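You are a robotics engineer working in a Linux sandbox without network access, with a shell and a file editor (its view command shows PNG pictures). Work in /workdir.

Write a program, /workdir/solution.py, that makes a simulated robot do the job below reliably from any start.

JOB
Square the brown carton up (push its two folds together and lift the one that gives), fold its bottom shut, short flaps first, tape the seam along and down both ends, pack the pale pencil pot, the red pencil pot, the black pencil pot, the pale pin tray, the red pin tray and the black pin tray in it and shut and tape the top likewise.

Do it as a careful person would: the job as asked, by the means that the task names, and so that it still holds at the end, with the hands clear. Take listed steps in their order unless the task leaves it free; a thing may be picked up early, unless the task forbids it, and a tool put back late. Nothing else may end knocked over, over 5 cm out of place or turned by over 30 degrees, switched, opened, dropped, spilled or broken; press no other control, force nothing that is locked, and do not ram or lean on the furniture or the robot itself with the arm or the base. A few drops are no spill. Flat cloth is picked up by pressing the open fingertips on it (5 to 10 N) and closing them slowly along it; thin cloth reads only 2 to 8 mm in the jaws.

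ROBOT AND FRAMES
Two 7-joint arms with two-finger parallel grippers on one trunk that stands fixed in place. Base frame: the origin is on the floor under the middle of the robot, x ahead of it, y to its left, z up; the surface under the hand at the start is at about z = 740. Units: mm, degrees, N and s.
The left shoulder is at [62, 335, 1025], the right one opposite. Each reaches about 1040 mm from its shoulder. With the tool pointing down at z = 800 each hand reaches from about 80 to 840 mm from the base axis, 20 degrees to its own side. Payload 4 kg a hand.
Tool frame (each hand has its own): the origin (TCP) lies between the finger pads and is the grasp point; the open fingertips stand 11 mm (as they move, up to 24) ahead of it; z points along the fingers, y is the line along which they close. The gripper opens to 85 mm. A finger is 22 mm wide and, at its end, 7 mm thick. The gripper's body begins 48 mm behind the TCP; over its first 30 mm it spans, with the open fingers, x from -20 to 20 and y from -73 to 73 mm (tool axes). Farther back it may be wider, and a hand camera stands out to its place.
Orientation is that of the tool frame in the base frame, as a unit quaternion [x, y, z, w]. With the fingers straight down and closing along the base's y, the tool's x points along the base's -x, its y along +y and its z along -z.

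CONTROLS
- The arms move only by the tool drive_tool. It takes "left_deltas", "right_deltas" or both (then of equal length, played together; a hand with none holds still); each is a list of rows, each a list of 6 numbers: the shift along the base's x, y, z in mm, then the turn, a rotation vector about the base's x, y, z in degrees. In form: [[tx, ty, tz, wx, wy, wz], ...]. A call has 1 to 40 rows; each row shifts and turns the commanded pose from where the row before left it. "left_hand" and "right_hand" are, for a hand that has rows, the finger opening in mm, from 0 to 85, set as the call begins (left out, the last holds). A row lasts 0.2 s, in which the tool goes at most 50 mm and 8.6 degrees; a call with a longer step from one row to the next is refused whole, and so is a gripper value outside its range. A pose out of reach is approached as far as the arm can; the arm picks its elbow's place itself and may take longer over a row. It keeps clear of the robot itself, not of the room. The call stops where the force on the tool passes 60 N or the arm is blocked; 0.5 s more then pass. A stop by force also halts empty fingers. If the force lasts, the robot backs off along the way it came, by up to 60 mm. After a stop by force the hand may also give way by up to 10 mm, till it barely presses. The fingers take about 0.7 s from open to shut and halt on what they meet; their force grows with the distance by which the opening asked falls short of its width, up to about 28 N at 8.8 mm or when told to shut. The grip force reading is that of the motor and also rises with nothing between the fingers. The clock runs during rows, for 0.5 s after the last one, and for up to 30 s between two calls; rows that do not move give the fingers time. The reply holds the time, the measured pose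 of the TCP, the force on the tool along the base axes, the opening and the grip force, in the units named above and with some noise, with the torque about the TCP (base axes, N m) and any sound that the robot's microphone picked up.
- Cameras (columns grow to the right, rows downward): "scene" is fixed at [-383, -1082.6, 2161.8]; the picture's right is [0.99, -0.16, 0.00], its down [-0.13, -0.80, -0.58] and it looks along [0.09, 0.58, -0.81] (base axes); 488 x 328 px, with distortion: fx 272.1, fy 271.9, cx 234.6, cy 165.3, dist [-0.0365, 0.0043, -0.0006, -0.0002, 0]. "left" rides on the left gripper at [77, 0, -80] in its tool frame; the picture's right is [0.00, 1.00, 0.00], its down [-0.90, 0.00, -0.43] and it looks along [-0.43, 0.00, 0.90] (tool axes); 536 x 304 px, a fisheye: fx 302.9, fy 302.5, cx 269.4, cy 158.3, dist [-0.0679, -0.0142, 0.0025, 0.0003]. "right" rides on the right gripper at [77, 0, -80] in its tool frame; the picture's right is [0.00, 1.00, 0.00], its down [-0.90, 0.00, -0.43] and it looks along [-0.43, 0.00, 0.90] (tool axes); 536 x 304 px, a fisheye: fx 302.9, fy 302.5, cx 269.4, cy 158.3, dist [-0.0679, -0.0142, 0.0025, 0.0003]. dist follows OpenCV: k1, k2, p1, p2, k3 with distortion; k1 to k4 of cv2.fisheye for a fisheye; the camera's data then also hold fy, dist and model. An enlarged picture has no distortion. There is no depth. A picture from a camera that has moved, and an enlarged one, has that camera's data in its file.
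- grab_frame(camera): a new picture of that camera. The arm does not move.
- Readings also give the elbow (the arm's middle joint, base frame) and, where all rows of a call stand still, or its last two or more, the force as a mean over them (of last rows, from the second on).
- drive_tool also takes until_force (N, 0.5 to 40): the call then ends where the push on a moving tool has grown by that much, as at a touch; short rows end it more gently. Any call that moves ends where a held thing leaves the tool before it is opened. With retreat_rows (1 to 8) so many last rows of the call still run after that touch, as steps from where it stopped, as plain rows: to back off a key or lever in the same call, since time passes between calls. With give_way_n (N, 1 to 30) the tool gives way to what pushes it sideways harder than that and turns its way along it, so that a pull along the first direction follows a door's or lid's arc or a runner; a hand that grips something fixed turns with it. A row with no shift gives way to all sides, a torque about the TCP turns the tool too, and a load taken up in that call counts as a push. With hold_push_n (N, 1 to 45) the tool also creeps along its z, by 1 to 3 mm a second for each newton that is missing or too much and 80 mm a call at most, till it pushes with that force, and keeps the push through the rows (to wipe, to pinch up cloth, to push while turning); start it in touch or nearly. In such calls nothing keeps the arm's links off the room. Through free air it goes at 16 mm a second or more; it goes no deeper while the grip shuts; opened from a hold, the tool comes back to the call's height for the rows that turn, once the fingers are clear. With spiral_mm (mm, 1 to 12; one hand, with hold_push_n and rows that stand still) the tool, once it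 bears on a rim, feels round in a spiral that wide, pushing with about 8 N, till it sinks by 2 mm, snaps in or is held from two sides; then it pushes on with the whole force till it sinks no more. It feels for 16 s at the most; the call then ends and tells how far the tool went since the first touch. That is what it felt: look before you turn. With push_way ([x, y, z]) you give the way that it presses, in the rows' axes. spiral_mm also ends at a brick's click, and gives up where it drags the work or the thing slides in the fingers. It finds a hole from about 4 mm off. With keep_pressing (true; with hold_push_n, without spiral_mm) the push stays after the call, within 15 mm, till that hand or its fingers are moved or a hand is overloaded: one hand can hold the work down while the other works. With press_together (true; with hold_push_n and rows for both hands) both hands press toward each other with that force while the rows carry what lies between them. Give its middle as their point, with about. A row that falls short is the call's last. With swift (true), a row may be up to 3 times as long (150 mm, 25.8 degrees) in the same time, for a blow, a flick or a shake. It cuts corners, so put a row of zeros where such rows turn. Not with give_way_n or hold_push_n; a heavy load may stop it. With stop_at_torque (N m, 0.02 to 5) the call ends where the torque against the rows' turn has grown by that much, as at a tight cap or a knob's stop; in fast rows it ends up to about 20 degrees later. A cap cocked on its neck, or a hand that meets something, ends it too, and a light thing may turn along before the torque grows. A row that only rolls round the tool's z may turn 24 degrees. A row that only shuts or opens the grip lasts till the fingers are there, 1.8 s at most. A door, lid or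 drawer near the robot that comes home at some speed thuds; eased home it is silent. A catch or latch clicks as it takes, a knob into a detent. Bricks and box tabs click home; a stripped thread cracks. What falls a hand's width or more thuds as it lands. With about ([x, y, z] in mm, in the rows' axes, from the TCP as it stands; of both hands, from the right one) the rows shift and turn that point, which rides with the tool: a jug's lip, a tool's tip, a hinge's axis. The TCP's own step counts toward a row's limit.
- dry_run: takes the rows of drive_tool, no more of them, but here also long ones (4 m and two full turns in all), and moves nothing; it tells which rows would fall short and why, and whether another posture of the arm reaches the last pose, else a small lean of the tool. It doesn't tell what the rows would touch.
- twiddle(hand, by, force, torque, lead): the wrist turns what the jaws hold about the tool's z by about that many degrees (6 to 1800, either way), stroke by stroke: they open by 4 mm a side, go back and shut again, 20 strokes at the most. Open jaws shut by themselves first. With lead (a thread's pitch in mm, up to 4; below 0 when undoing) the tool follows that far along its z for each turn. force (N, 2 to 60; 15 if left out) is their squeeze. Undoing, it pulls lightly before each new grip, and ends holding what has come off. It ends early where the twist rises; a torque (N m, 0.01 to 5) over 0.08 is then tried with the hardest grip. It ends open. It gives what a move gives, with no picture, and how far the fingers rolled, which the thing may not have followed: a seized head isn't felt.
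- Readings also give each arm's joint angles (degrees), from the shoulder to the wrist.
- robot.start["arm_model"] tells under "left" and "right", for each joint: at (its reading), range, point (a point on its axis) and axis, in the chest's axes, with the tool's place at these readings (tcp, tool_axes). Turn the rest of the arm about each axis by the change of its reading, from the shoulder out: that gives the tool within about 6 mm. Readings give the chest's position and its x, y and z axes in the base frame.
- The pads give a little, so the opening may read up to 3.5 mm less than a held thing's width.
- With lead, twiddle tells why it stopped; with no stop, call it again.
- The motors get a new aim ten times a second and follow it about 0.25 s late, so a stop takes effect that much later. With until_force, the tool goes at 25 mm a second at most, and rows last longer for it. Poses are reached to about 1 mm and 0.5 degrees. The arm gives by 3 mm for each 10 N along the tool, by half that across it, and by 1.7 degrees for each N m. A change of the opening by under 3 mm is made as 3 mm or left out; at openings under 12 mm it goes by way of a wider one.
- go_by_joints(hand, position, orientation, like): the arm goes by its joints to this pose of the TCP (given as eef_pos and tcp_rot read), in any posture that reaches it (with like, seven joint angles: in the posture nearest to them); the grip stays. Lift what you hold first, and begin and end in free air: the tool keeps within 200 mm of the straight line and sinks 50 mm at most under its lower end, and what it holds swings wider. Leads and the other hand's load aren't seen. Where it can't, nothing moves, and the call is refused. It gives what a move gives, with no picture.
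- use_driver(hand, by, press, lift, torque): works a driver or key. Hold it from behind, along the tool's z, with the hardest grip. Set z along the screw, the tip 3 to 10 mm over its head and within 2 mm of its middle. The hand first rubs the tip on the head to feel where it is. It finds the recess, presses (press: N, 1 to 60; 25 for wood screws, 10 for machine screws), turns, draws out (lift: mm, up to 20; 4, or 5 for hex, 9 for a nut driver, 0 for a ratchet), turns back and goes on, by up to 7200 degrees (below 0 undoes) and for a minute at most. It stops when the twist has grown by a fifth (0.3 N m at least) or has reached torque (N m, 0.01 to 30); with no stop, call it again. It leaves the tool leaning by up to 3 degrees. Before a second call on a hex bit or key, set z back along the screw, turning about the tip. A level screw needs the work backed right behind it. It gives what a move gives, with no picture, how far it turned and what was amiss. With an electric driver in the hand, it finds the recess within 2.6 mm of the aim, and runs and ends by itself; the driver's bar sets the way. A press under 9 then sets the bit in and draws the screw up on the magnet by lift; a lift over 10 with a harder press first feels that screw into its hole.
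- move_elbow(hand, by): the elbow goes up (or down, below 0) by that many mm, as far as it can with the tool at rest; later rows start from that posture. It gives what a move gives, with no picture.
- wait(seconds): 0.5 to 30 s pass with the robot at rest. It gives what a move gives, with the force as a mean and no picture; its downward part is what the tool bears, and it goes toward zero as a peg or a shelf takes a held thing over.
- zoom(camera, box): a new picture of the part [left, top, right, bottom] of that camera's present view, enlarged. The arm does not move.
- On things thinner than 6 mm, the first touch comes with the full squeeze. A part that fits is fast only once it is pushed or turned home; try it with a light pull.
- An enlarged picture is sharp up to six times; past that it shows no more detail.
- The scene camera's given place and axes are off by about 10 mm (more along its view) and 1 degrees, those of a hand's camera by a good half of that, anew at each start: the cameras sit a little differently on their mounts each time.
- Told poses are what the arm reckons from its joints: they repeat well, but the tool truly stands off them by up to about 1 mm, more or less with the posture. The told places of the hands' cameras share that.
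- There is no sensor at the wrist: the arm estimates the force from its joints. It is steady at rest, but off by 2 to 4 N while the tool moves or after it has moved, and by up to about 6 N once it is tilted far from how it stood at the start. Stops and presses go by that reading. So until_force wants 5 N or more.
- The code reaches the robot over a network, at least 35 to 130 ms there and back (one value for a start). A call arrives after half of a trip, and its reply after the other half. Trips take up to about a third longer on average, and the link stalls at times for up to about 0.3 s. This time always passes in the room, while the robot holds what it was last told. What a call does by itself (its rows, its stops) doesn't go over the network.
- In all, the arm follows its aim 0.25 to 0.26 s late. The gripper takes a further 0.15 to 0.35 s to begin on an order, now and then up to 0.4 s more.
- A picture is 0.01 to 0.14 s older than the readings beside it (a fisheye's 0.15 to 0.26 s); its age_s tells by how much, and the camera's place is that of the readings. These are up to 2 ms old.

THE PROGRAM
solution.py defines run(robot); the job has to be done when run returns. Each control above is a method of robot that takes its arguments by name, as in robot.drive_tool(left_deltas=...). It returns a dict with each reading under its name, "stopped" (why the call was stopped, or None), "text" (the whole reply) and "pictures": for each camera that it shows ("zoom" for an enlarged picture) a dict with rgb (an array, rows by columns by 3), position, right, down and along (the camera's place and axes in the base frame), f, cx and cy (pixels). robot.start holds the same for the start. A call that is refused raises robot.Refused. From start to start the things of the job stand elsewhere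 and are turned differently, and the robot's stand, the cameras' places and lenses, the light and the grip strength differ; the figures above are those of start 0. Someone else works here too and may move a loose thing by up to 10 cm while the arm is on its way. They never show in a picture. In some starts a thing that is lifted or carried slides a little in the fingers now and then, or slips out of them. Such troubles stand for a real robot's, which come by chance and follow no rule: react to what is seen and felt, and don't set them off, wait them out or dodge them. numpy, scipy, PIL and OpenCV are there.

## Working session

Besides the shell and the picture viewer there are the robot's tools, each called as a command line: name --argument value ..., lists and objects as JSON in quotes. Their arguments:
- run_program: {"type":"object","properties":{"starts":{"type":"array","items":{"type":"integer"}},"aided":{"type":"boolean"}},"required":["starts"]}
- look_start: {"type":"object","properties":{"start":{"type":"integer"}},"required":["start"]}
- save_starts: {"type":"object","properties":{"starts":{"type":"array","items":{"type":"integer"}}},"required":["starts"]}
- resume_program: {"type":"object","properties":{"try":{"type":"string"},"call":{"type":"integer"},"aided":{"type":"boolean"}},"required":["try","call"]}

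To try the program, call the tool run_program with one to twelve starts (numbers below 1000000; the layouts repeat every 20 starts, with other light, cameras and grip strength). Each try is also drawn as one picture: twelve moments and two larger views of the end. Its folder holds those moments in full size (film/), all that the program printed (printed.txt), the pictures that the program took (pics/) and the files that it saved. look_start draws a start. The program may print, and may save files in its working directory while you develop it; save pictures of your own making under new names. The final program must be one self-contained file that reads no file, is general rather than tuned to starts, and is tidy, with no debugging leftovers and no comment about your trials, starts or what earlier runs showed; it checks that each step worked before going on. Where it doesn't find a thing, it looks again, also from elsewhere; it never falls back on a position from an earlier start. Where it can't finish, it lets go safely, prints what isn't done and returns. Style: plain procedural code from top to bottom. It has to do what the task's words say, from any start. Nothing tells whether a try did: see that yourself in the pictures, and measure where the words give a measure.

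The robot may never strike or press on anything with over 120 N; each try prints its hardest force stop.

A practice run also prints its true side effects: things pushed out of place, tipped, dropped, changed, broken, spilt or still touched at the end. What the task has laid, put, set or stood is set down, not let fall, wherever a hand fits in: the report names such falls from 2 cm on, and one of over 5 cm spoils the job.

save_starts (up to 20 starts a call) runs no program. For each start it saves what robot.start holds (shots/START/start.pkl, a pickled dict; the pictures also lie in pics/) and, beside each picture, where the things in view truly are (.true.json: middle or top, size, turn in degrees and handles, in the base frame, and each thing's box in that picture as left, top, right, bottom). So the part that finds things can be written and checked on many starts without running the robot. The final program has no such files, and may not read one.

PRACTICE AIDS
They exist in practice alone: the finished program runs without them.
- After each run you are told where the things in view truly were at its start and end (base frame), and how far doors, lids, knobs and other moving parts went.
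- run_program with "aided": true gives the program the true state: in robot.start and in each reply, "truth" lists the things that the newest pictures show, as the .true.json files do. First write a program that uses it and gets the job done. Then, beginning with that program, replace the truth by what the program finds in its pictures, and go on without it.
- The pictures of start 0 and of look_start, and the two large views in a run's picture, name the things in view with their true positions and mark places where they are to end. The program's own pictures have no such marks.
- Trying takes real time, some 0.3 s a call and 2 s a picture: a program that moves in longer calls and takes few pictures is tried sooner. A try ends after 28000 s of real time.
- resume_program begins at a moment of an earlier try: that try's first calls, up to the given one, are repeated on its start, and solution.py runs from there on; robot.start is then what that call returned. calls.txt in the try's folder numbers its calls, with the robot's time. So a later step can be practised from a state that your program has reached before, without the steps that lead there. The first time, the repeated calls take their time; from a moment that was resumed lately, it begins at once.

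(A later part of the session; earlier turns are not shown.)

View /workdir/w/o.png

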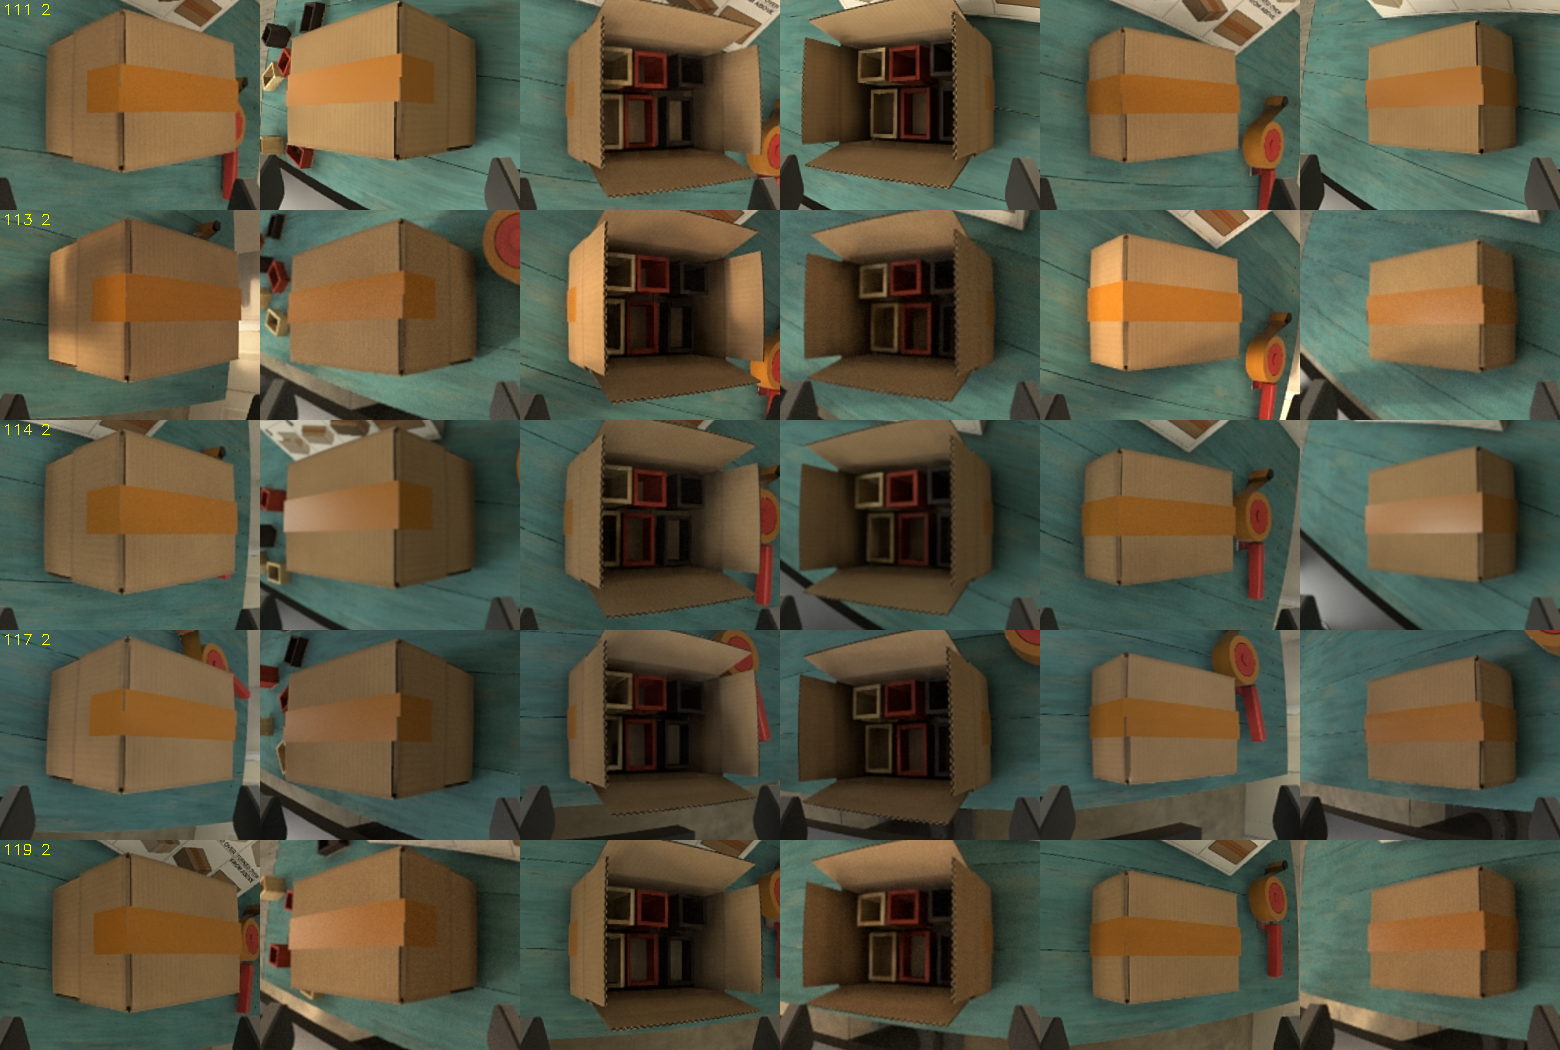

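```bash
cd /workdir; cat s/a_head.py s/b_move.py
```

```text
"""Square a flat carton up, tape its bottom, pack six things in it and tape its top.

Units are mm, degrees and N in the robot's base frame. A pose is (position, rotation matrix).
The carton's own axes are u (along the seam, from its left end to its right end), v (across
the seam, away from the robot) and UP.
"""
from bisect import insort
from contextlib import suppress
from itertools import product
from types import SimpleNamespace

import cv2
import numpy as np
from scipy.optimize import least_squares
from scipy.spatial import ConvexHull
from scipy.spatial.transform import Rotation

HANDS = ('left', 'right')
SIDE = {'left': -1, 'right': 1}        # the end of the carton, along u, that each hand works at
UP = np.array([0.0, 0.0, 1.0])
TABLE = 740.0
SHOULDER = {'left': np.array([60.0, 332, 1025]), 'right': np.array([60.0, -332, 1025])}
WRIST, REACH = 310, 715                # the wrist's distance behind the TCP, and at most from the shoulder
TABLE_TOP = np.array([[0, 0, 1, -TABLE]])
MAST = np.array([-60.0, 0.0])          # the post that stands behind and between the arms

POT, TRAY = (52, 52, 70), (80, 52, 34)
ITEMS = {'pale pencil pot': POT, 'red pencil pot': POT, 'black pencil pot': POT,
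         'pale pin tray': TRAY, 'red pin tray': TRAY, 'black pin tray': TRAY}

# The carton's outer half sizes, and the length of its flaps.
HALF_LENGTH, HALF_WIDTH, HALF_HEIGHT, FLAP = 113.0, 83.0, 48.0, 82.0
SURE, GLIMPSED = 0.6, 0.4              # the share of an outline that pictures must bear out
STYLES = list(product((58, 48), (25, 40, 55, 70, 85)))   # how a hand may lean and roll on the carton's end
SPREAD = 66                            # the fingers' gap as they press on the carton's end
SQUARED = ('lying carton', 'inverted carton', 'upright carton')

# The tape gun's own frame: x from the handle to the nose, z along the roll's axle.
GUN_HEIGHT = TABLE + 29
ROLLER = np.array([141.5, -50.5, 0.0])
HUB = np.array([37.5, 8.5, 25.0])
GUN_POSTURE = np.array([55, -55, 80, 100, -160, -55, -130])   # taken up so, it tapes within the joints' limits
HANDLE_END = np.array([-128.0, -17, 2])
LEG = 46                               # how far a strip of tape runs down each end of the carton

# The ways in which a thing that has fallen may lie, as rotation vectors from upright.
ON_SIDE, ON_LONG_SIDE, UPSIDE_DOWN = (0, 90, 0), (90, 0, 0), (0, 180, 0)
LIES = {'tape gun': [(180, 0, 0), (90, -5, 5), (-89, -16, -16), (-84, 39, 39)]}
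LIES.update({name: [ON_SIDE] + [ON_LONG_SIDE] * (size is TRAY) for name, size in ITEMS.items()})

# A hand camera in its tool's frame: place, and axes right, down, along as columns.
CAMERA_AT = np.array([77.0, 0.0, -80.0])
CAMERA_AXES = np.array([[0, 1, 0], [-0.9027, 0, -0.4302], [-0.4302, 0, 0.9027]]).T

now = SimpleNamespace()                # the robot, its last readings and what is known of the scene


class Failed(Exception):
    """A step has not worked."""


class OutOfReach(Failed):
    """An arm has not got to a pose."""


class NotFound(Failed):
    """The pictures do not show a thing."""


# ---------------------------------------------------------------- geometry

def sin(degrees):
    return np.sin(np.radians(degrees))


def cos(degrees):
    return np.cos(np.radians(degrees))


def unit(vector):
    return np.asarray(vector, float) / np.linalg.norm(vector)


def turn(axis, degrees):
    return Rotation.from_rotvec(unit(axis) * degrees, degrees=True).as_matrix()


def spin(rotation_vector):
    return Rotation.from_rotvec(rotation_vector, degrees=True).as_matrix()


def turn_between(first, second):
    return Rotation.from_matrix(second @ first.T).as_rotvec(degrees=True)


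def heading(yaw):
    """The level axes u and v of a thing that is turned by yaw."""
    return np.array([cos(yaw), sin(yaw), 0.0]), np.array([-sin(yaw), cos(yaw), 0.0])


def tool_axes(fingers, camera_side):
    """The tool's rotation, from the way its fingers point and the side its camera is on."""
    z = unit(fingers)
    x = unit(camera_side - z * (camera_side @ z))
    return np.column_stack([x, np.cross(z, x), z])


def shifted(pose, shift):
    return pose[0] + shift, pose[1]


def block(x, y, z):
    return np.array(list(product(x, y, z)), float)


def drum(x, y, radius, z):
    angles = np.arange(0, 360, 15)
    return np.array([(x + radius * cos(a), y + radius * sin(a), h) for a in angles for h in z])


def tip_reach(gap):
    """How far the fingertips stand ahead of the TCP."""
    return np.interp(gap, [0, 40, 50, 70, 85], [24, 22.7, 22.3, 17, 11])


def hand_blocks(gap):
    """The hand's bulk in the tool frame: fingers, body, camera and wrist."""
    tip, inner = tip_reach(gap), gap / 2
    blocks = []
    for s in (-1, 1):
        blocks += [block((-11, 11), (s * inner, s * (inner + 8)), (tip - 24, tip)),
                   block((-14, 14), (s * inner, s * (inner + 15)), (tip - 40, tip - 24)),
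                   block((-20, 20), (s * inner, s * min(73, inner + 36)), (tip - 56, tip - 40)),
                   block((-20, 20), (0, s * min(73, inner + 62)), (-85, tip - 56))]
    return blocks + [block((-36, 36), (-36, 36), (-135, -75)), block((-56, 99), (-18, 18), (-124, -86)),
                     block((-40, 78), (-47, 47), (-160, -135)), block((-44, 44), (-44, 44), (-330, -160))]


# ---------------------------------------------------------------- the arms' kinematics

def read_arms(start):
    chest = np.array(start['chest position'])
    now.arm = {}
    for hand in HANDS:
        model = start['arm_model'][hand]
        axes = np.array([unit(axis) for axis in model['axis']])
        now.arm[hand] = SimpleNamespace(
            at=np.array(model['at']), range=np.array(model['range']), points=np.array(model['point']) + chest,
            axes=axes, cross=[np.cross(np.eye(3), axis) for axis in axes], tcp=np.array(model['tcp']) + chest,
            tool=Rotation.from_matrix(np.array(model['tool_axes']).T).as_matrix())


def forward(hand, postures):
    """For each posture: the tool's position and rotation, and the joints' points and axes."""
    arm, points, axes = now.arm[hand], [], []
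    sines, cosines = sin(postures - arm.at)[..., None, None], cos(postures - arm.at)[..., None, None]
    rotation, shift = np.tile(np.eye(3), (len(postures), 1, 1)), 0
    for i, cross in enumerate(arm.cross):
        points.append(rotation @ arm.points[i] + shift)
        axes.append(rotation @ arm.axes[i])
        rotation = rotation @ (np.eye(3) + sines[:, i] * cross + (1 - cosines[:, i]) * (cross @ cross))
        shift = points[i] - rotation @ arm.points[i]
    return rotation @ arm.tcp + shift, rotation @ arm.tool, np.stack(points, 1), np.stack(axes, 1)


def inverse(hand, postures, pose, rounds):
    """Bend each posture toward the pose. Returns them, how far each misses it, and the elbows."""
    for _ in range(rounds):
        position, rotation, points, axes = forward(hand, postures)
        error = np.hstack([pose[0] - position,
                           300 * Rotation.from_matrix(pose[1] @ rotation.transpose(0, 2, 1)).as_rotvec()])
        miss = np.linalg.norm(error, axis=1)
        if miss.max() < 0.5:
            break
        levers = np.concatenate([np.cross(axes, position[:, None] - points), 300 * axes], axis=2)
        error *= np.minimum(1, 120 / (miss + 1e-9))[:, None]
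        step = levers @ np.linalg.solve(levers.transpose(0, 2, 1) @ levers + 100 * np.eye(6), error[..., None])
        postures = postures + np.degrees(step[..., 0])
    return postures, miss, points[:, 3]


def in_steps(path, step, swing):
    poses = path[:1]
    for position, rotation in path[1:]:
        start, rotation_vector = poses[-1], turn_between(poses[-1][1], rotation)
        count = int(max(np.linalg.norm(position - start[0]) / step, np.linalg.norm(rotation_vector) / swing)) + 1
        poses += [(start[0] + (position - start[0]) * k / count, spin(rotation_vector * k / count) @ start[1])
                  for k in range(1, count + 1)]
    return poses


def strain(hand, postures, path):
    """How awkward the path is from each posture: joint limits, reach and the elbow's place, each at its worst."""
    worst, limits = 0, now.arm[hand].range
    for pose in in_steps(path, 70, 18):
        postures, miss, elbow = inverse(hand, postures, pose, 5)
        room = np.minimum(postures - limits[:, 0], limits[:, 1] - postures)
        worst = np.maximum(worst, np.column_stack([
            np.maximum(0, 22 - room) ** 2 / 50, np.minimum(miss, 100) * (miss > 1), (postures[:, 2] / 120) ** 2,
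            (np.maximum(0, 1150 - elbow[:, 2]) / 50) ** 2 + (1450 - elbow[:, 2]) / 300,
            (np.maximum(0, 200 + SIDE[hand] * elbow[:, 1]) / 90) ** 2,
            (np.maximum(0, 220 - np.linalg.norm(elbow[:, :2] - MAST, axis=1)) / 25) ** 2]))
    return worst.sum(1)


def postures_for(hand, path):
    """Joint angles to begin the path with, and the strain of each."""
    bearing = SIDE[hand] * np.degrees(np.arctan2(path[0][0][1] + SIDE[hand] * 330, path[0][0][0] - 60))
    seeds = np.array([[bearing + 0.8 * swivel, 30, swivel, 90, twist, 70, 0]
                      for swivel in range(-90, 91, 20) for twist in (0, 90, -90)], float)
    postures, miss, _ = inverse(hand, seeds, path[0], 35)
    postures, limits = postures[miss < 1], now.arm[hand].range
    for joint in (1, 5):               # the shoulder and the wrist can each bend the other way
        flipped = postures.copy()
        flipped[:, joint] *= -1
        flipped[:, [joint - 1, joint + 1]] += 180
        postures = (np.vstack([postures, flipped]) + 180) % 360 - 180
    postures = postures[((postures > limits[:, 0]) & (postures < limits[:, 1])).all(1)]
    if not len(postures):
        return now.arm[hand].at[None], np.array([200.0])
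    postures = postures[np.unique((postures / 12).round(), axis=0, return_index=True)[1]]
    return postures, strain(hand, postures, path)


def least_strain(hand, path):
    return postures_for(hand, path)[1].min()


def sweep(hand, first, last):
    """The tool's positions and rotations as the joints turn evenly from one posture to another."""
    return forward(hand, np.linspace(first, last, 25))[:2]


def detour(hand, first, last):
    """The cost of going by the joints: how far they turn, and how far the tool swings."""
    return np.abs(last - first).max() / 200 + np.linalg.norm(np.diff(sweep(hand, first, last)[0], axis=0), axis=1).sum() / 500


# ---------------------------------------------------------------- moving

def command(control, **arguments):
    now.last = getattr(now.robot, control)(**arguments)
    return now.last['stopped']


def pose_of(hand):
    return np.array(now.last[hand + '_eef_pos'], float), Rotation.from_quat(now.last[hand + '_tcp_rot']).as_matrix()


def joints_of(hand):
    return np.array(now.last[hand + '_joint angles'], float)


def gap_of(hand):
    return now.last[hand + '_finger_gap']


def force_on(hand):
    return np.array(now.last[hand + '_force'], float)


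def check_hold():
    """Fingers that have come shut have lost what they held."""
    if now.held and gap_of(now.holder) < (12 if now.held == 'tape gun' else 1.5):
        now.lost, now.held, now.lost_at = now.held, None, pose_of(now.holder)[0]
        raise Failed(f'the {now.lost} has slipped out of the fingers')


def rows_to(ways, step, swing):
    """Rows that take the hands through their waypoints together, and the waypoint of each row."""
    rows, legs, at = {hand: [] for hand in ways}, [], dict(now.aim)
    for leg, poses in enumerate(zip(*ways.values())):
        deltas = [np.r_[pose[0] - at[hand][0], turn_between(at[hand][1], pose[1])] for hand, pose in zip(ways, poses)]
        count = int(max(max(np.linalg.norm(d[:3]) / step, np.linalg.norm(d[3:]) / swing) for d in deltas)) + 1
        for hand, delta in zip(ways, deltas):
            rows[hand] += [(delta / count).tolist()] * count
        legs += [leg] * count
        at = dict(zip(ways, poses))
    return rows, legs


def move(ways, gaps={}, step=45, swing=8, rest=0, give=6, touch=None):
    """Drive the hands through their waypoints; they must end within give mm of the last.
    With touch they stop where they meet that force, and the result tells if they did."""
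    rows, legs = rows_to(ways, step, swing)
    options = {hand + '_hand': gap for hand, gap in gaps.items()} | ({'until_force': touch} if touch else {})
    for first in range(0, len(legs) + rest, 40):
        began = now.last['time']
        stopped = command('drive_tool', **options,
                          **{hand + '_deltas': (rows[hand] + [[0] * 6] * rest)[first:first + 40] for hand in ways})
        if stopped:
            now.aim.update({hand: pose_of(hand) for hand in (ways if 'left the tool' in stopped else HANDS)})
        check_hold()
        if stopped and 'left the tool' in stopped:
            leg = legs[min(first + max(0, int((now.last['time'] - began - 1) / 0.2)), len(legs) - 1)]
            return move({hand: way[leg:] for hand, way in ways.items()}, gaps, step, swing, rest, give, touch)
        if stopped and touch:
            return True
        if stopped:
            raise Failed(stopped)
    missed = []
    for hand, way in ways.items():
        position, rotation = pose_of(hand)
        if np.linalg.norm(position - way[-1][0]) > give or np.linalg.norm(turn_between(rotation, way[-1][1])) > give / 2:
            missed.append(hand)
        now.aim[hand] = (position, rotation) if hand in missed or 'out of reach' in now.last['text'] else way[-1]
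    if missed:
        raise OutOfReach(f'the {missed[0]} hand did not get where it should')
    return False


def descend(ways, step=5):
    """Move on to where nothing should be in the way."""
    if move(ways, step=step, rest=1, touch=8):
        raise Failed('something is in the way of the fingers')


def set_fingers(hand, gap):
    move({hand: [now.aim[hand]]}, {hand: gap}, rest=6, give=20)


def raised(hand, pose, height):
    """The pose lifted to the height, and drawn toward the shoulder where the arm would not reach it there."""
    if pose[0][2] >= height:
        return pose
    pose = shifted(pose, UP * (height - pose[0][2]))
    wrist = pose[0] - WRIST * pose[1][:, 2] - SHOULDER[hand]
    level = wrist * [1, 1, 0]
    return shifted(pose, -unit(level) * max(0, np.linalg.norm(level) - np.sqrt(max(0, REACH ** 2 - wrist[2] ** 2))))


def go_by_joints(hand, pose, posture):
    """Go to the pose in that posture. Returns whether the arm has found a way."""
    try:
        stopped = command('go_by_joints', hand=hand, position=pose[0].tolist(), like=posture.tolist(),
                          orientation=Rotation.from_matrix(pose[1]).as_quat().tolist())
    except now.robot.Refused:
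        return False
    now.aim[hand] = pose_of(hand)
    check_hold()
    if stopped:
        raise Failed(stopped)
    return True


def change_posture(hand, pose, postures):
    """Go to the pose in the first posture that there is a way to, if need be by way of open space."""
    if not any(go_by_joints(hand, pose, posture) for posture in postures):
        open_space = np.array([400.0, -400 * SIDE[hand], 1220]), pose[1]
        if go_by_joints(hand, open_space, postures[0]):
            go_by_joints(hand, pose, postures[0])


def travel(paths, gap=None, height=1090, like=None, give=6, slack=0):
    """Take the hands over everything to the start of their paths, in postures that suit the rest,
    and near the posture like, if that is given."""
    move({hand: [raised(hand, now.aim[hand], height)] for hand in paths}, give=np.inf)
    for hand, path in paths.items():
        path, present = [raised(hand, path[0], height)] + path, joints_of(hand)
        postures, costs = postures_for(hand, path)
        costs += [detour(hand, present, posture) for posture in postures]
        if like is not None:
            costs += np.abs(postures - like).max(1) / 4
        if like is not None or strain(hand, present[None], [now.aim[hand]] + path)[0] > costs.min() + slack:
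            change_posture(hand, path[0], [postures[i] for i in costs.argsort()[:5] if costs[i] < costs.min() + 3])
    try:
        move({hand: [raised(hand, path[0], height), path[0]] for hand, path in paths.items()},
             {hand: gap for hand in paths if gap is not None and not (now.held and hand == now.holder)}, rest=1, give=give)
    except OutOfReach:
        if slack < 0:
            raise
        travel(paths, gap, height, like, give, -np.inf)


def other(hand):
    return HANDS[hand == 'left']


def stand_by(hand):
    """Take the hand out of the other's way."""
    pose = np.array([340.0, -700 * SIDE[hand], 1100]), tool_axes(-UP, np.array([1.0, 0, 0]))
    if np.linalg.norm(now.aim[hand][0] - pose[0]) > 20:
        travel({hand: [pose]})
```

```bash
cd /workdir; cat s/d_plan.py
```

```text
# ---------------------------------------------------------------- poses of the hands at their work

def holding_at(point, rotation, offset):
    """The pose that has the tool-frame offset at the point."""
    return point - rotation @ np.array(offset, float), rotation


def touching(point, normal, rotation, gap=0, finger=0):
    """The pose with the fingertips (or finger -1 or 1 alone) against a surface."""
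    slope = np.abs(normal @ rotation)
    stand_off = 11 * slope[0] + (3.5 if finger else gap / 2 + 7) * slope[1]
    return holding_at(point + normal * stand_off, rotation, (0, finger * (gap / 2 + 3.5), tip_reach(gap)))


def view_pose(eye, target, picture_down):
    along = unit(np.subtract(target, eye))
    down = unit(picture_down - along * (picture_down @ along))
    return holding_at(np.array(eye, float), np.column_stack([np.cross(down, along), down, along]) @ CAMERA_AXES.T, CAMERA_AT)


def squaring_pose(hand, place, angle, apart=0):
    """Fingertips at a fold of the flat carton, its walls opened by angle; past square, it tips up."""
    u = heading(place[2])[0]
    foot = np.array([*place[:2], TABLE]) + u * np.interp(angle, [10, 70], [30, 110])
    squeeze, tipped = np.interp(angle, [2, 10, 25, 60], [10, 8, 3, 1]) - apart, max(0, angle - 82) * 47 / 53
    wall = angle - tipped
    if hand == 'left':
        lean, overlap = np.interp(angle, [15, 80, 100], [6, 15, 28]), 0
        point = foot - u * (220 * cos(tipped) - squeeze + 3 * sin(wall)) + UP * (2.5 + 220 * sin(tipped))
    else:
        lean, overlap = np.interp(angle, [30, 80, 135], [10, -15, 0]), np.interp(angle, [25, 60], [0, 3])
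        point = foot + u * (160 * cos(wall) - squeeze + 3 * sin(wall)) + UP * (3.1 + 160 * sin(wall))
    out = SIDE[hand] * u
    return holding_at(point, tool_axes(-UP * cos(lean) - out * sin(lean), out), (-11, 0, tip_reach(50) - overlap))


def dragging_pose(place, away, height):
    """Two fingertips over the flat carton, that far from its middle line."""
    u, v = heading(place[2])
    return touching(np.array([*place[:2], TABLE + height]) + 60 * u + away * v, UP, tool_axes(-UP, v), 85)


def carrying_height(place, goal_name, goal):
    """How high the carton's middle has to go for it to roll, and to pass over what is in its way."""
    corners = np.vstack(solids_of(others(carton(), 'leaflet')))
    in_the_way = any((np.abs((corners - [x, y, 0]) @ turn(UP, yaw))[:, :2] < [135, 175]).all(1).any()
                     for x, y, yaw in between(place[:3], goal[:3]))
    return TABLE + (125 if goal_name == 'upright carton' else 180) + 55 * in_the_way


def carrying_path(hand, name, place, goal_name, goal, style):
    """A hand's path as it presses on an end wall and lifts the carton to goal. To give it a new attitude,
    it rolls it a quarter turn away from the robot."""
    lean, roll = style
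    start, end = carton_frame(name, place)[0], carton_frame(goal_name, np.r_[goal[:3], 0])[0]
    u, v = heading(place[2])
    out, back = SIDE[hand] * u, UP * cos(roll) - v * sin(roll)
    rotation = tool_axes(-out * sin(lean) - back * cos(lean), back)
    spot = 110 * out + (25 * UP if name == 'lying carton' else 2 * UP - 25 * v)

    def pose(share, height, stand_off):
        rolled = turn(UP, share * (goal[2] - place[2])) @ turn(u, -90 * share * (goal_name != name))
        middle = np.r_[(start + share * (end - start))[:2], height]
        return holding_at(middle + rolled @ (spot + out * stand_off), rolled @ rotation, (11, 0, tip_reach(SPREAD)))
    top = carrying_height(place, goal_name, goal)
    return ([pose(0, start[2], 28), pose(0, start[2], -4)] + [pose(share, top, -4) for share in np.linspace(0, 1, 7)]
            + [pose(1, end[2] + 15, -4), pose(1, end[2], -4), pose(1, end[2], 28)])


def top_of(name):
    """The middle of the standing carton's top, at the height of the long flaps' hinges, and u and v."""
    middle, axes = carton_frame(name, now.places[name])
    return middle + HALF_HEIGHT * UP, axes[:, 0], axes[:, 1]


def flap_face(top, out, short, angle, reach):
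    """A point of an upper flap, reach from its hinge and folded in by angle, and its outer normal."""
    hinge = top + (112 * out - 4 * UP if short else 82 * out)
    return hinge + reach * (UP * cos(angle) - out * sin(angle)), out * cos(angle) + UP * sin(angle)


def gun_grip(slant):
    """The hand's pose on the handle in the gun's frame, slanted back from the roll's axle."""
    return np.array([-50.0, -17, 2]), tool_axes([sin(slant), 0, -cos(slant)], np.array([1.0, 0, 0]))


def on_lying_gun(place, grip):
    """The hand's pose on the gun as it lies on its plate or, overturned, on its roll."""
    rotation, mirror = turn(UP, place[2]), [1, -1 if len(place) > 3 else 1, 1]
    return np.array([*place[:2], GUN_HEIGHT]) + rotation @ (grip[0] * mirror), rotation @ grip[1]


def on_taping_gun(roller, u, pitch, grip):
    """The hand's pose with the gun's roller at that point and its handle pitched up from -u."""
    nose, back = u * cos(pitch) - UP * sin(pitch), u * sin(pitch) + UP * cos(pitch)
    rotation = np.column_stack([nose, back, np.cross(nose, back)])
    return roller + rotation @ (grip[0] - ROLLER), rotation @ grip[1]


def rolling_pose(point, normal, u, pitch, grip, force):
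    """The hand's pose that presses the roller on the point, allowing for how the arm and the grip give."""
    lever = on_taping_gun(0, u, pitch, grip)[0] / 145
    give = force * (0.35 * normal + np.cross(np.cross(lever, normal), lever))
    return on_taping_gun(point + 12 * normal - give, u, pitch, grip)


def roller_on_wall(top, u, grip, end, height, force, stand_off=0):
    point = top + end * (111.5 + stand_off) * u + height * UP
    return rolling_pose(point, end * u, u, 122 if end > 0 else np.interp(stand_off, [10, 95], [38, 58]), grip, force)


def roller_on_top(top, u, grip, along, pitch, force, stand_off=0):
    return rolling_pose(top + along * u + (2.5 + stand_off) * UP, UP, u, pitch, grip, force)


def taping_path(name, place):
    """The right hand's way, roughly, as it lays a strip of tape."""
    middle, axes = carton_frame(name, place)
    work = middle + HALF_HEIGHT * UP, axes[:, 0], gun_grip(50)
    return [roller_on_wall(*work, 1, 0, 0, 70), roller_on_wall(*work, 1, -LEG, 8),
            *[roller_on_top(*work, 0, pitch, 8) for pitch in (118, 92, 66, 40)],
            roller_on_top(*work, -101, 38, 8), roller_on_wall(*work, -1, -LEG, 8)]


def steadying_poses(name, place):
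    """The left hand's poses that hold the long flaps down for the tape: astride the seam, and beside it."""
    middle, axes = carton_frame(name, place)
    u, v, _ = axes.T
    spot = middle + (HALF_HEIGHT + 1.5) * UP - 60 * u
    return (touching(spot, UP, tool_axes(-UP * cos(35) + u * sin(35), UP), 80),
            touching(spot + 62 * v, UP, tool_axes(0.9 * u - 0.55 * v - UP, v)))


def overturning_path(place, roll):
    """The hand's path as it lifts the overturned gun by the end of its handle till it hangs in line with the
    fingers, rolls it half a turn and lays it down again, its nose first."""
    def about_nose(pose, angle, rise=0):
        return shifted(pose, 282 * (heading(place[2])[0] * (1 - cos(angle)) + UP * sin(angle)) + rise * UP)
    picks = [on_lying_gun(place, (HANDLE_END, gun_grip(42)[1] @ turn(UP, roll * share))) for share in np.linspace(0, 1, 5)]
    return ([shifted(picks[0], 100 * UP)] + [about_nose(picks[0], angle) for angle in (0, 15, 30, 45)]
            + [about_nose(pose, 50, 60) for pose in picks] + [about_nose(picks[-1], angle) for angle in range(55, -1, -5)])


def laying_path(place):
    """The hand's path as it takes the gun that stands on its edge by its roll, and leans it toward its plate.
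    It comes from above, or from the nose's side where the handle stands up."""
    nose, _, axle = (turn(UP, place[2]) @ spin(place[3:])).T
    way, u = unit(-axle * [1, 1, 0]), heading(place[2])[0]
    back = unit(UP + u * max(0, -nose[2] - 0.2))
    foot = np.r_[shape('tape gun', place)[0].mean(0)[:2], TABLE] + 27 * way
    leans = [turn(np.cross(UP, way), angle) for angle in range(0, 51, 10)]
    poses = [(foot + lean @ (54 * UP + 34 * back - 27 * way), lean @ tool_axes(-back, u)) for lean in leans]
    return [shifted(poses[0], 100 * back), *poses, shifted(poses[-1], 80 * leans[-1] @ back)]


def pulling_path(place, shift, swerve):
    """The hand's path as two outstretched fingertips drag the gun by the top of its roll."""
    roll = shape('tape gun', place)[0]
    spot = np.r_[roll.mean(0)[:2], roll[:, 2].max()]
    way = turn(UP, swerve) @ unit((spot - SHOULDER['right']) * [1, 1, 0])
    pose = touching(spot, UP, tool_axes(way - UP, UP), 45)
    return [shifted(pose, 100 * UP - 40 * way)] + [shifted(pose, share * shift + rise * UP)
                                                   for share, rise in ((0, 15), (0, -7), (1, -7), (1, 60))]


def tipping_path(name, goal, leans, flip, quarter):
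    """From above a fallen pot or tray, gripped across it, to goal. On the way the hand's lean may change
    so that the side that lay ahead comes on top."""
    def pose(place, lean):
        u = heading(place[2] + 90 * quarter)[0]
        fingers = u * sin(lean) - UP * cos(lean)
        return shape(name, place)[0].mean(0) - 15 * fingers, tool_axes(fingers, flip * (u * cos(lean) + UP * sin(lean)))
    pick, put = pose(now.places[name], leans[0]), pose(tipped(goal, leans), leans[1])
    back = shifted(pick, -45 * pick[1][:, 2])
    above = shifted(back, UP * (110 + pick[0][2] - back[0][2]))
    return [above, back, pick, back, above, shifted(put, 110 * UP), put]


def width_of(name, quarter):
    """A pot's or tray's width, as it lies, between the fingers of tipping_path."""
    return np.ptp(shape(name, now.places[name])[0] @ heading(now.places[name][2] + 90 * quarter)[1])


def tipped(place, leans):
    """The place of a fallen pot or tray once the hand has changed its lean so, seen from the hand's side."""
    if leans[0] == leans[1]:
        return place
    return np.r_[place[:3], Rotation.from_matrix(spin([0, -90, 0]) @ spin(place[3:])).as_rotvec(degrees=True)]


def item_grip(name):
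    """The hand's pose astride a wall of a pot or tray, in a frame under the thing's middle that is turned
    like the carton it will stand in, and that frame's place in the carton: pots in a row at the far wall,
    trays at the near one. Each time its place is found blocked, a thing is given the next."""
    near, column = divmod((list(ITEMS).index(name) + now.blocked.count(name)) % 6, 3)
    row, toward_middle = np.multiply((44, -4.5) if ITEMS[name] is POT else (31, -12), -1 if near else 1)
    position = np.array([(23, 23, -23)[column], toward_middle, ITEMS[name][2] - 20 + tip_reach(0)])
    floor = (8, 4, 8)[column]
    return (position, tool_axes(-UP, np.array([0, toward_middle, 0]))), np.array([(-64, -4, 64)[column], row, floor])


def item_path(name, quarter, goal=None):
    """From above a pot or tray, gripped by one of its walls, to its place in the carton or to goal on the table."""
    (grip, slot), place, carton = item_grip(name), now.places[name], now.places['upright carton']
    at_table, in_carton = turn(UP, place[2] + 90 * quarter), turn(UP, carton[2])
    pick = np.array([*place[:2], TABLE]) + at_table @ grip[0], at_table @ grip[1]
    if goal is None:
        put = np.array([*carton[:2], TABLE]) + in_carton @ (slot + grip[0]), in_carton @ grip[1]
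    else:
        put = shifted(pick, np.r_[goal[:2] - place[:2], 0])
    low, high = 85 * UP, (2 * HALF_HEIGHT + FLAP + 25) * UP
    clear_of_leaflet = shifted(pick, [min(0, put[0][0] + 60 - pick[0][0]), 0, 0])
    path = [shifted(pick, 100 * UP), pick, shifted(pick, low)]
    if goal is not None:
        return path + [shifted(clear_of_leaflet, low), shifted(put, low), put]
    way = (clear_of_leaflet[0] - [*carton[:2], 0]) * [1, 1, 0]
    if np.linalg.norm(way) > 240:
        beside = shifted(clear_of_leaflet, 240 * unit(way) - way)
        path += [shifted(clear_of_leaflet, low), shifted(beside, low)]
    return path + [shifted(path[-1], high - low), shifted(put, high), put]


# ---------------------------------------------------------------- choosing places and grips

def skin(solids):
    """Points spread over the solids' surfaces."""
    points = []
    for solid in solids:
        if len(solid) == 8:
            edges = solid[[4, 2, 1]] - solid[0]
            grid = block(*[np.linspace(0, 1, min(9, int(np.linalg.norm(edge) / 22) + 2)) for edge in edges])
            solid = solid[0] + grid[(grid % 1 == 0).any(1)] @ edges
        points.append(solid)
    return np.vstack(points)


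def hand_skin(poses, gap):
    points = skin(hand_blocks(gap))
    return np.vstack([points @ rotation.T + position for position, rotation in poses])


def obstacles(places):
    """The bounding planes of each solid of these things."""
    return [np.unique(ConvexHull(solid).equations.round(3), axis=0) for solid in solids_of(places)]


def clearance(points, planes):
    return min((points @ plane[:, :3].T + plane[:, 3]).max(1).min() for plane in planes)


def crowding(points, planes, room):
    """A cost that is 0 with room to spare and leaps at a touch."""
    clear = clearance(points, planes)
    return (4 * max(0, 1 - clear / room)) ** 2 + 50 * (clear < 1)


def stretch(hand, poses):
    """A cost for poses that bring the wrist too near the shoulder or too far from it."""
    spans = [np.linalg.norm(position - WRIST * rotation[:, 2] - SHOULDER[hand]) for position, rotation in poses]
    return (max(0, 285 - min(spans), max(spans) - 700) / 10) ** 2


def overhang(points, axis=None):
    """How far the points reach past the table's edge."""
    return (points[..., :2] @ now.table_edges[:, :2].T + now.table_edges[:, 2]).max(axis)


def cheapest(options, preference, *costs):
    """The option with the least sum of its preference and costs, and that sum. Cheap costs come first."""
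    queue = sorted((preference(option), 0, i) for i, option in enumerate(options))
    while queue[0][1] < len(costs):
        total, counted, i = queue.pop(0)
        insort(queue, (total + costs[counted](options[i]), counted + 1, i))
    return options[queue[0][2]], queue[0][0]


def between(first, second, count=5):
    return np.linspace(first, second, count)


def apart(first, second):
    return np.linalg.norm([*(first - second)[:2], 2 * ((first[2] - second[2] + 180) % 360 - 180)])


def sliding(name, goal):
    """A cost for coming too near other things while sliding to goal."""
    place, planes = now.places[name], obstacles(others(name))
    room = min(12, clearance(skin(shape(name, place)), planes)) - 2
    return max(0, room - clearance(skin([s for p in between(place, goal, 9) for s in shape(name, p)]), planes)) ** 2


def handy_place(in_the_way=lambda place: 0):
    """The nearest place to slide the gun to, where it is easy to take up or, if it has fallen, to put right."""
    gun, planes = now.places['tape gun'], obstacles(others('tape gun'))

    def path(place):
        if len(place) > 3:
            return laying_path(place)[1::3] if place[3] < 135 else overturning_path(place, 180)[1::4]
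        return [shifted(on_lying_gun(place, gun_grip(50)), rise * UP) for rise in (320, 0)]

    def straight_wrist(place):
        """Where the handle points at the shoulder, the wrist may come to bend the wrong way for taping."""
        bearing = np.degrees(np.arctan2(*(place[:2] - SHOULDER['right'][:2])[::-1]))
        return (max(0, 36 + bearing - place[2]) / 5) ** 2 * (len(place) == 3)

    def footing(place):
        body = skin(shape('tape gun', place))
        return ((max(0, overhang(body) + 25) / 4) ** 2 + stretch('right', path(place))
                + crowding(np.vstack([body, hand_skin(path(place)[1:], 45)]), planes, 25))
    options = [gun] + [np.r_[gun[:2] + (x, y), yaw, gun[3:]] for x in range(-160, 161, 40) for y in range(-200, 161, 40)
                       for yaw in (np.clip(gun[2], -25, 45), 0, 15, 30)]
    return cheapest(options, lambda p: (p != gun).any() * (1.5 + np.linalg.norm((p - gun)[:3] / [150, 150, 60])),
                    straight_wrist, in_the_way, footing, lambda p: sliding('tape gun', p),
                    lambda p: least_strain('right', path(p)) / 2)[0]


def parking_place():
    """A handy place for the gun that leaves room for the carton."""
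    at_fold = hand_skin([squaring_pose('right', now.places['flat carton'], 2, 45)], 50)
    return handy_place(lambda place: (max(0, np.vstack(shape('tape gun', place))[:, 1].max() + 480) / 25) ** 2
                       + crowding(at_fold, obstacles({'tape gun': place}), 10))


def home_place():
    """Where the gun lay at first or, if the carton stands close to that, a little aside."""
    planes = obstacles(others('tape gun'))

    def footing(place):
        body = skin(shape('tape gun', place))
        return (crowding(np.vstack([body, hand_skin([on_lying_gun(place, gun_grip(0))], 45)]), planes, 18)
                + sliding('tape gun', place) / 4)
    options = [now.gun_home + length * heading(yaw)[0] for length in (0, 9, 18, 27) for yaw in range(0, 360, 30)]
    return cheapest(options, lambda place: apart(place, now.gun_home) / 9, footing)[0]


def way_with_gun(path):
    """Waypoints that take the gun to the start of the path: clear of everything, no higher than need be,
    and turning it the way round that keeps the last joint in its range."""
    planes, bulk = obstacles(others('tape gun')) + [TABLE_TOP], skin(now.load + hand_blocks(22))
    start, present, ways = now.aim['right'], joints_of('right'), []
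    short, last_axis = turn_between(start[1], path[0][1]), forward('right', present[None])[3][0, 6]
    rotation_vector = min(short, short - 360 * unit(short + 1e-6),
                          key=lambda way: abs(present[6] + way @ last_axis + 65) + np.linalg.norm(way) / 2)
    for height, bulge in product((860, 900, 940, 990, 1040, 1090, 1150), (0, 80, 160)):
        first, last = raised('right', start, height)[0], raised('right', path[0], height)[0]
        ways.append([(first + share * (last - first) + [bulge * sin(180 * share), 0, 0],
                      spin(share * rotation_vector) @ start[1]) for share in np.linspace(0, 1, 13)])
    return cheapest(ways, lambda way: (way[6][0][2] - TABLE) / 25 + way[6][0][0] / 40 + stretch('right', way[1:-1]),
                    lambda way: crowding(np.vstack([bulk @ rotation.T + position for position, rotation in way]), planes, 40),
                    lambda way: strain('right', present[None], [start] + way + path)[0] / 2)[0]


def gun_hindrance(place):
    """The cost of taking the gun from above: of reaching for it, and of what stands in the hand's way."""
    on_edge = len(place) > 3 and place[3] < 135
    pose = laying_path(place)[1] if on_edge else on_lying_gun(place, gun_grip(0))
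    hand = hand_skin([shifted(pose, rise * UP) for rise in (0, 40, 80)], 85 if on_edge else 45)
    return stretch('right', [shifted(pose, 110 * UP)]) + 50 * (clearance(hand, obstacles(others('tape gun'))) < 1)


def pulling_choice():
    """The least shift that brings the gun to where it can be taken, and the hand's way to come at it."""
    def goal(shift):
        return np.r_[place[:2] + shift[:2], place[2:]]
    place, planes = now.places['tape gun'], obstacles(others('tape gun'))
    shift = cheapest([length * heading(yaw)[0] for length in (60, 90, 120, 160, 200) for yaw in range(0, 360, 15)],
                     lambda shift: np.linalg.norm(shift) / 40,
                     lambda shift: (max(0, overhang(skin(shape('tape gun', goal(shift)))) + 10) / 5) ** 2,
                     lambda shift: gun_hindrance(goal(0.6 * shift)), lambda shift: sliding('tape gun', goal(shift)))[0]
    return shift, cheapest(range(-90, 151, 30),
                           lambda swerve: abs(swerve) / 60 + stretch('right', pulling_path(place, shift, swerve)),
                           lambda swerve: crowding(hand_skin(pulling_path(place, shift, swerve), 45), planes, 20),
                           lambda swerve: least_strain('right', pulling_path(place, shift, swerve)))[0]


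def squared_place(flat):
    """Where the carton will lie on its side once it is squared."""
    return np.r_[flat[:2] + 18 * heading(flat[2])[0][:2], flat[2], 12, np.zeros(8)]


def squaring_place():
    """The nearest place for the flat carton where the fingers get at both folds, and after that at both ends."""
    carton, planes = now.places['flat carton'], obstacles(others('flat carton'))

    def paths(place):
        return {hand: [squaring_pose(hand, place, 2, 16)] + [squaring_pose(hand, place, a) for a in (40, 82, 135)]
                for hand in HANDS}

    def lifting(place):
        ends = 'lying carton', squared_place(place), 'inverted carton', place
        return sum(min(stretch(hand, carrying_path(hand, *ends, style)[:3]) for style in STYLES) for hand in HANDS)

    def dragging(place):
        return sliding('flat carton', place) + (max(0, overhang(skin(shape('flat carton', place))) - 25) / 5) ** 2
    options = [carton + shift for shift in product(range(-60, 61, 15), range(-120, 91, 15), (-20, -10, 0, 10))]
    return cheapest(options, lambda p: (p != carton).any() * (2 + np.linalg.norm((p - carton) / [40, 40, 10])),
                    lambda p: crowding(hand_skin(sum(paths(p).values(), []), 50), planes, 6), lifting, dragging,
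                    lambda p: sum(least_strain(hand, path) for hand, path in paths(p).items()) / 4)[0]


def carrying_style(hand, name, place, goal_name, goal, planes):
    """How the hand best leans and rolls to take the carton to goal, and the cost of that."""
    def path(style):
        return carrying_path(hand, name, place, goal_name, goal, style)
    return cheapest(STYLES, lambda style: (58 - style[0]) / 10 + stretch(hand, path(style)),
                    lambda style: crowding(hand_skin(path(style), SPREAD), planes + [TABLE_TOP], 12),
                    lambda style: least_strain(hand, path(style)[1::3] + path(style)[-1:]) / 2)


def carton_at(x, y, yaw, upper=(0, 0, 0, 0), lower=(0, 0, 0, 0)):
    return np.array([x, y, yaw, 0, *upper, *lower], float)


def resting_place(goal):
    """Where the carton lies on its side on its way to standing upright at goal."""
    return carton_at(*goal[:2] + 35 * heading(goal[2])[1][:2], goal[2], lower=goal[8:])


def taping_reach(place):
    """The cost of taping there: at the left end the right wrist lies far across, near the mast and the left arm."""
    u, v = heading(place[2])
    wrist = place[:2] - (460 * u + 190 * v)[:2]
    room_at_mast = 11 + 0.55 * wrist[0] - 0.4 * wrist[1] - 1.6 * place[2]
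    return ((max(0, 140 - room_at_mast) / 9) ** 2 + (max(0, wrist[1] - 80) / 45) ** 2
            + ((place[0] - 450) / 110) ** 2 + ((place[1] + 300) / 150) ** 2 + ((place[2] + 73) / 20) ** 2)


def work_place(name, goal_name):
    """Where to stand the carton: free all round, fit for taping, and where the hands can take it."""
    place, things = now.places[name], others(name)
    planes, leaflet = obstacles(things), obstacles({'leaflet': things['leaflet']})
    gun_home = obstacles({'tape gun': now.gun_home})
    gun_hand = hand_skin([on_lying_gun(now.gun_home, gun_grip(0))], 45)
    upright = goal_name == 'upright carton'

    def footing(goal):
        body = skin(shape(goal_name, goal))
        above = skin([block((-190, 190), (-170, 170), (75, 200))]) @ turn(UP, goal[2]).T + carton_frame(goal_name, goal)[0]
        cost = taping_reach(goal) + crowding(body, planes, 50 if upright else 25) + crowding(above, leaflet, 15)
        cost += stretch('left', [shifted(pose, 40 * UP) for pose in steadying_poses(goal_name, goal)])
        if upright:
            cost += crowding(skin(shape('lying carton', resting_place(goal))), planes, 15)
            leeway = np.r_[18 * unit(goal[:2] - now.gun_home[:2]), 0]
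            cost += crowding(body + leeway, gun_home, 16) + crowding(gun_hand - leeway, obstacles({goal_name: goal}), 12)
        return cost + max(0, overhang(body) + 20) ** 2

    def carrying(goal):
        stops = [(name, place)] + [('lying carton', resting_place(goal))] * upright + [(goal_name, goal)]
        return sum(carrying_style(hand, *first, *second, planes)[1]
                   for first, second in zip(stops, stops[1:]) for hand in HANDS) / 2
    options = [carton_at(*p, lower=(90 * upright,) * 4)
               for p in product(range(340, 601, 20), range(-420, -59, 20), (-90, -80, -70, -60))]
    options = sorted(sorted(options, key=taping_reach)[:600], key=footing)
    return cheapest([goal for yaw in (-90, -80, -70, -60) for goal in [o for o in options if o[2] == yaw][:4]],
                    footing, lambda goal: least_strain('right', taping_path(goal_name, goal)) / 3, carrying)[0]


def open_place(name, room):
    """A place within both hands' reach for a pot or tray, with that much room round it if there is any."""
    planes = obstacles(others(name))

    def footing(goal):
        body = skin(shape(name, goal))
        return crowding(body, planes, room) + max(0, overhang(body) + 40) ** 2
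    goals = [np.r_[x, y, now.places[name][2:]] for x in range(280, 561, 20) for y in range(-140, 201, 20)]
    return cheapest(goals, lambda goal: np.linalg.norm(goal[:2] - [420, 0]) / 60, footing)[0]


def tipping_choice(name):
    """The hand and the path's values that do best to give a fallen pot or tray a quarter turn, and their cost.
    Where it stands, or lies too close to something for that, it is only moved, to where it can be turned."""
    def path(option):
        return tipping_path(name, *option[1:])

    def preference(option):
        width, leans = width_of(name, option[4]), option[2]
        return (leans[0] == leans[1]) * (30 + abs(leans[0]) / 25 + 8 * (width > 75)) + stretch(option[0], path(option))

    def next_grip(goal):
        return crowding(hand_skin(tipping_path(name, goal, (-20, -20), 1, 0)[-2:], 70), planes, 20) - abs(goal[2]) / 60
    planes, place = obstacles(others(name)), open_place(name, 110)
    goals = [np.r_[place[:2], yaw, place[3:]] for yaw in range(-180, 180, 30)] * (len(place) > 3)
    options = [(hand, goal, (lean, lean), flip, quarter) for hand, goal, lean, flip, quarter
               in product(HANDS, sorted(goals, key=next_grip)[:3] or [place], (0, 25, -25, 45, -45), (1, -1), (0, 1))]
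    options += [(hand, goal, leans, flip, 0) for hand, goal, (leans, flip)
                in product(HANDS, goals, (((-20, 70), 1), ((-45, 45), 1), ((-45, 45), -1)))]
    return cheapest(options, preference,
                    lambda option: crowding(hand_skin(path(option), min(85, width_of(name, option[4]) + 18)), planes, 15),
                    lambda option: least_strain(option[0], path(option)))


def packing_choice(name):
    """The hand and the wall to grip that do best for a pot or tray, and their cost. Where no hand reaches both
    the thing and the carton, the choice also holds a place where the left hand leaves it for the right."""
    planes = obstacles(others(name))
    quarters = range(4) if ITEMS[name] is POT else (1, 3)

    def choice(hands, goal):
        return cheapest([(hand, quarter, goal) for hand in hands for quarter in quarters],
                        lambda option: stretch(option[0], item_path(name, *option[1:])),
                        lambda option: crowding(hand_skin(item_path(name, *option[1:])[:3], 24), planes, 8),
                        lambda option: least_strain(option[0], item_path(name, *option[1:])))
    direct = choice(HANDS, None)
    if direct[1] < 10:
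        return direct
    relay = choice(['left'], open_place(name, 50))
    return relay if relay[1] + 6 < direct[1] else direct


def hemmed_in(name):
    """Whether a standing pot or tray has to be moved aside before a hand gets at one of its walls."""
    cost = packing_choice(name)[1]
    return cost > 45 and tipping_choice(name)[1] < cost + 10
```

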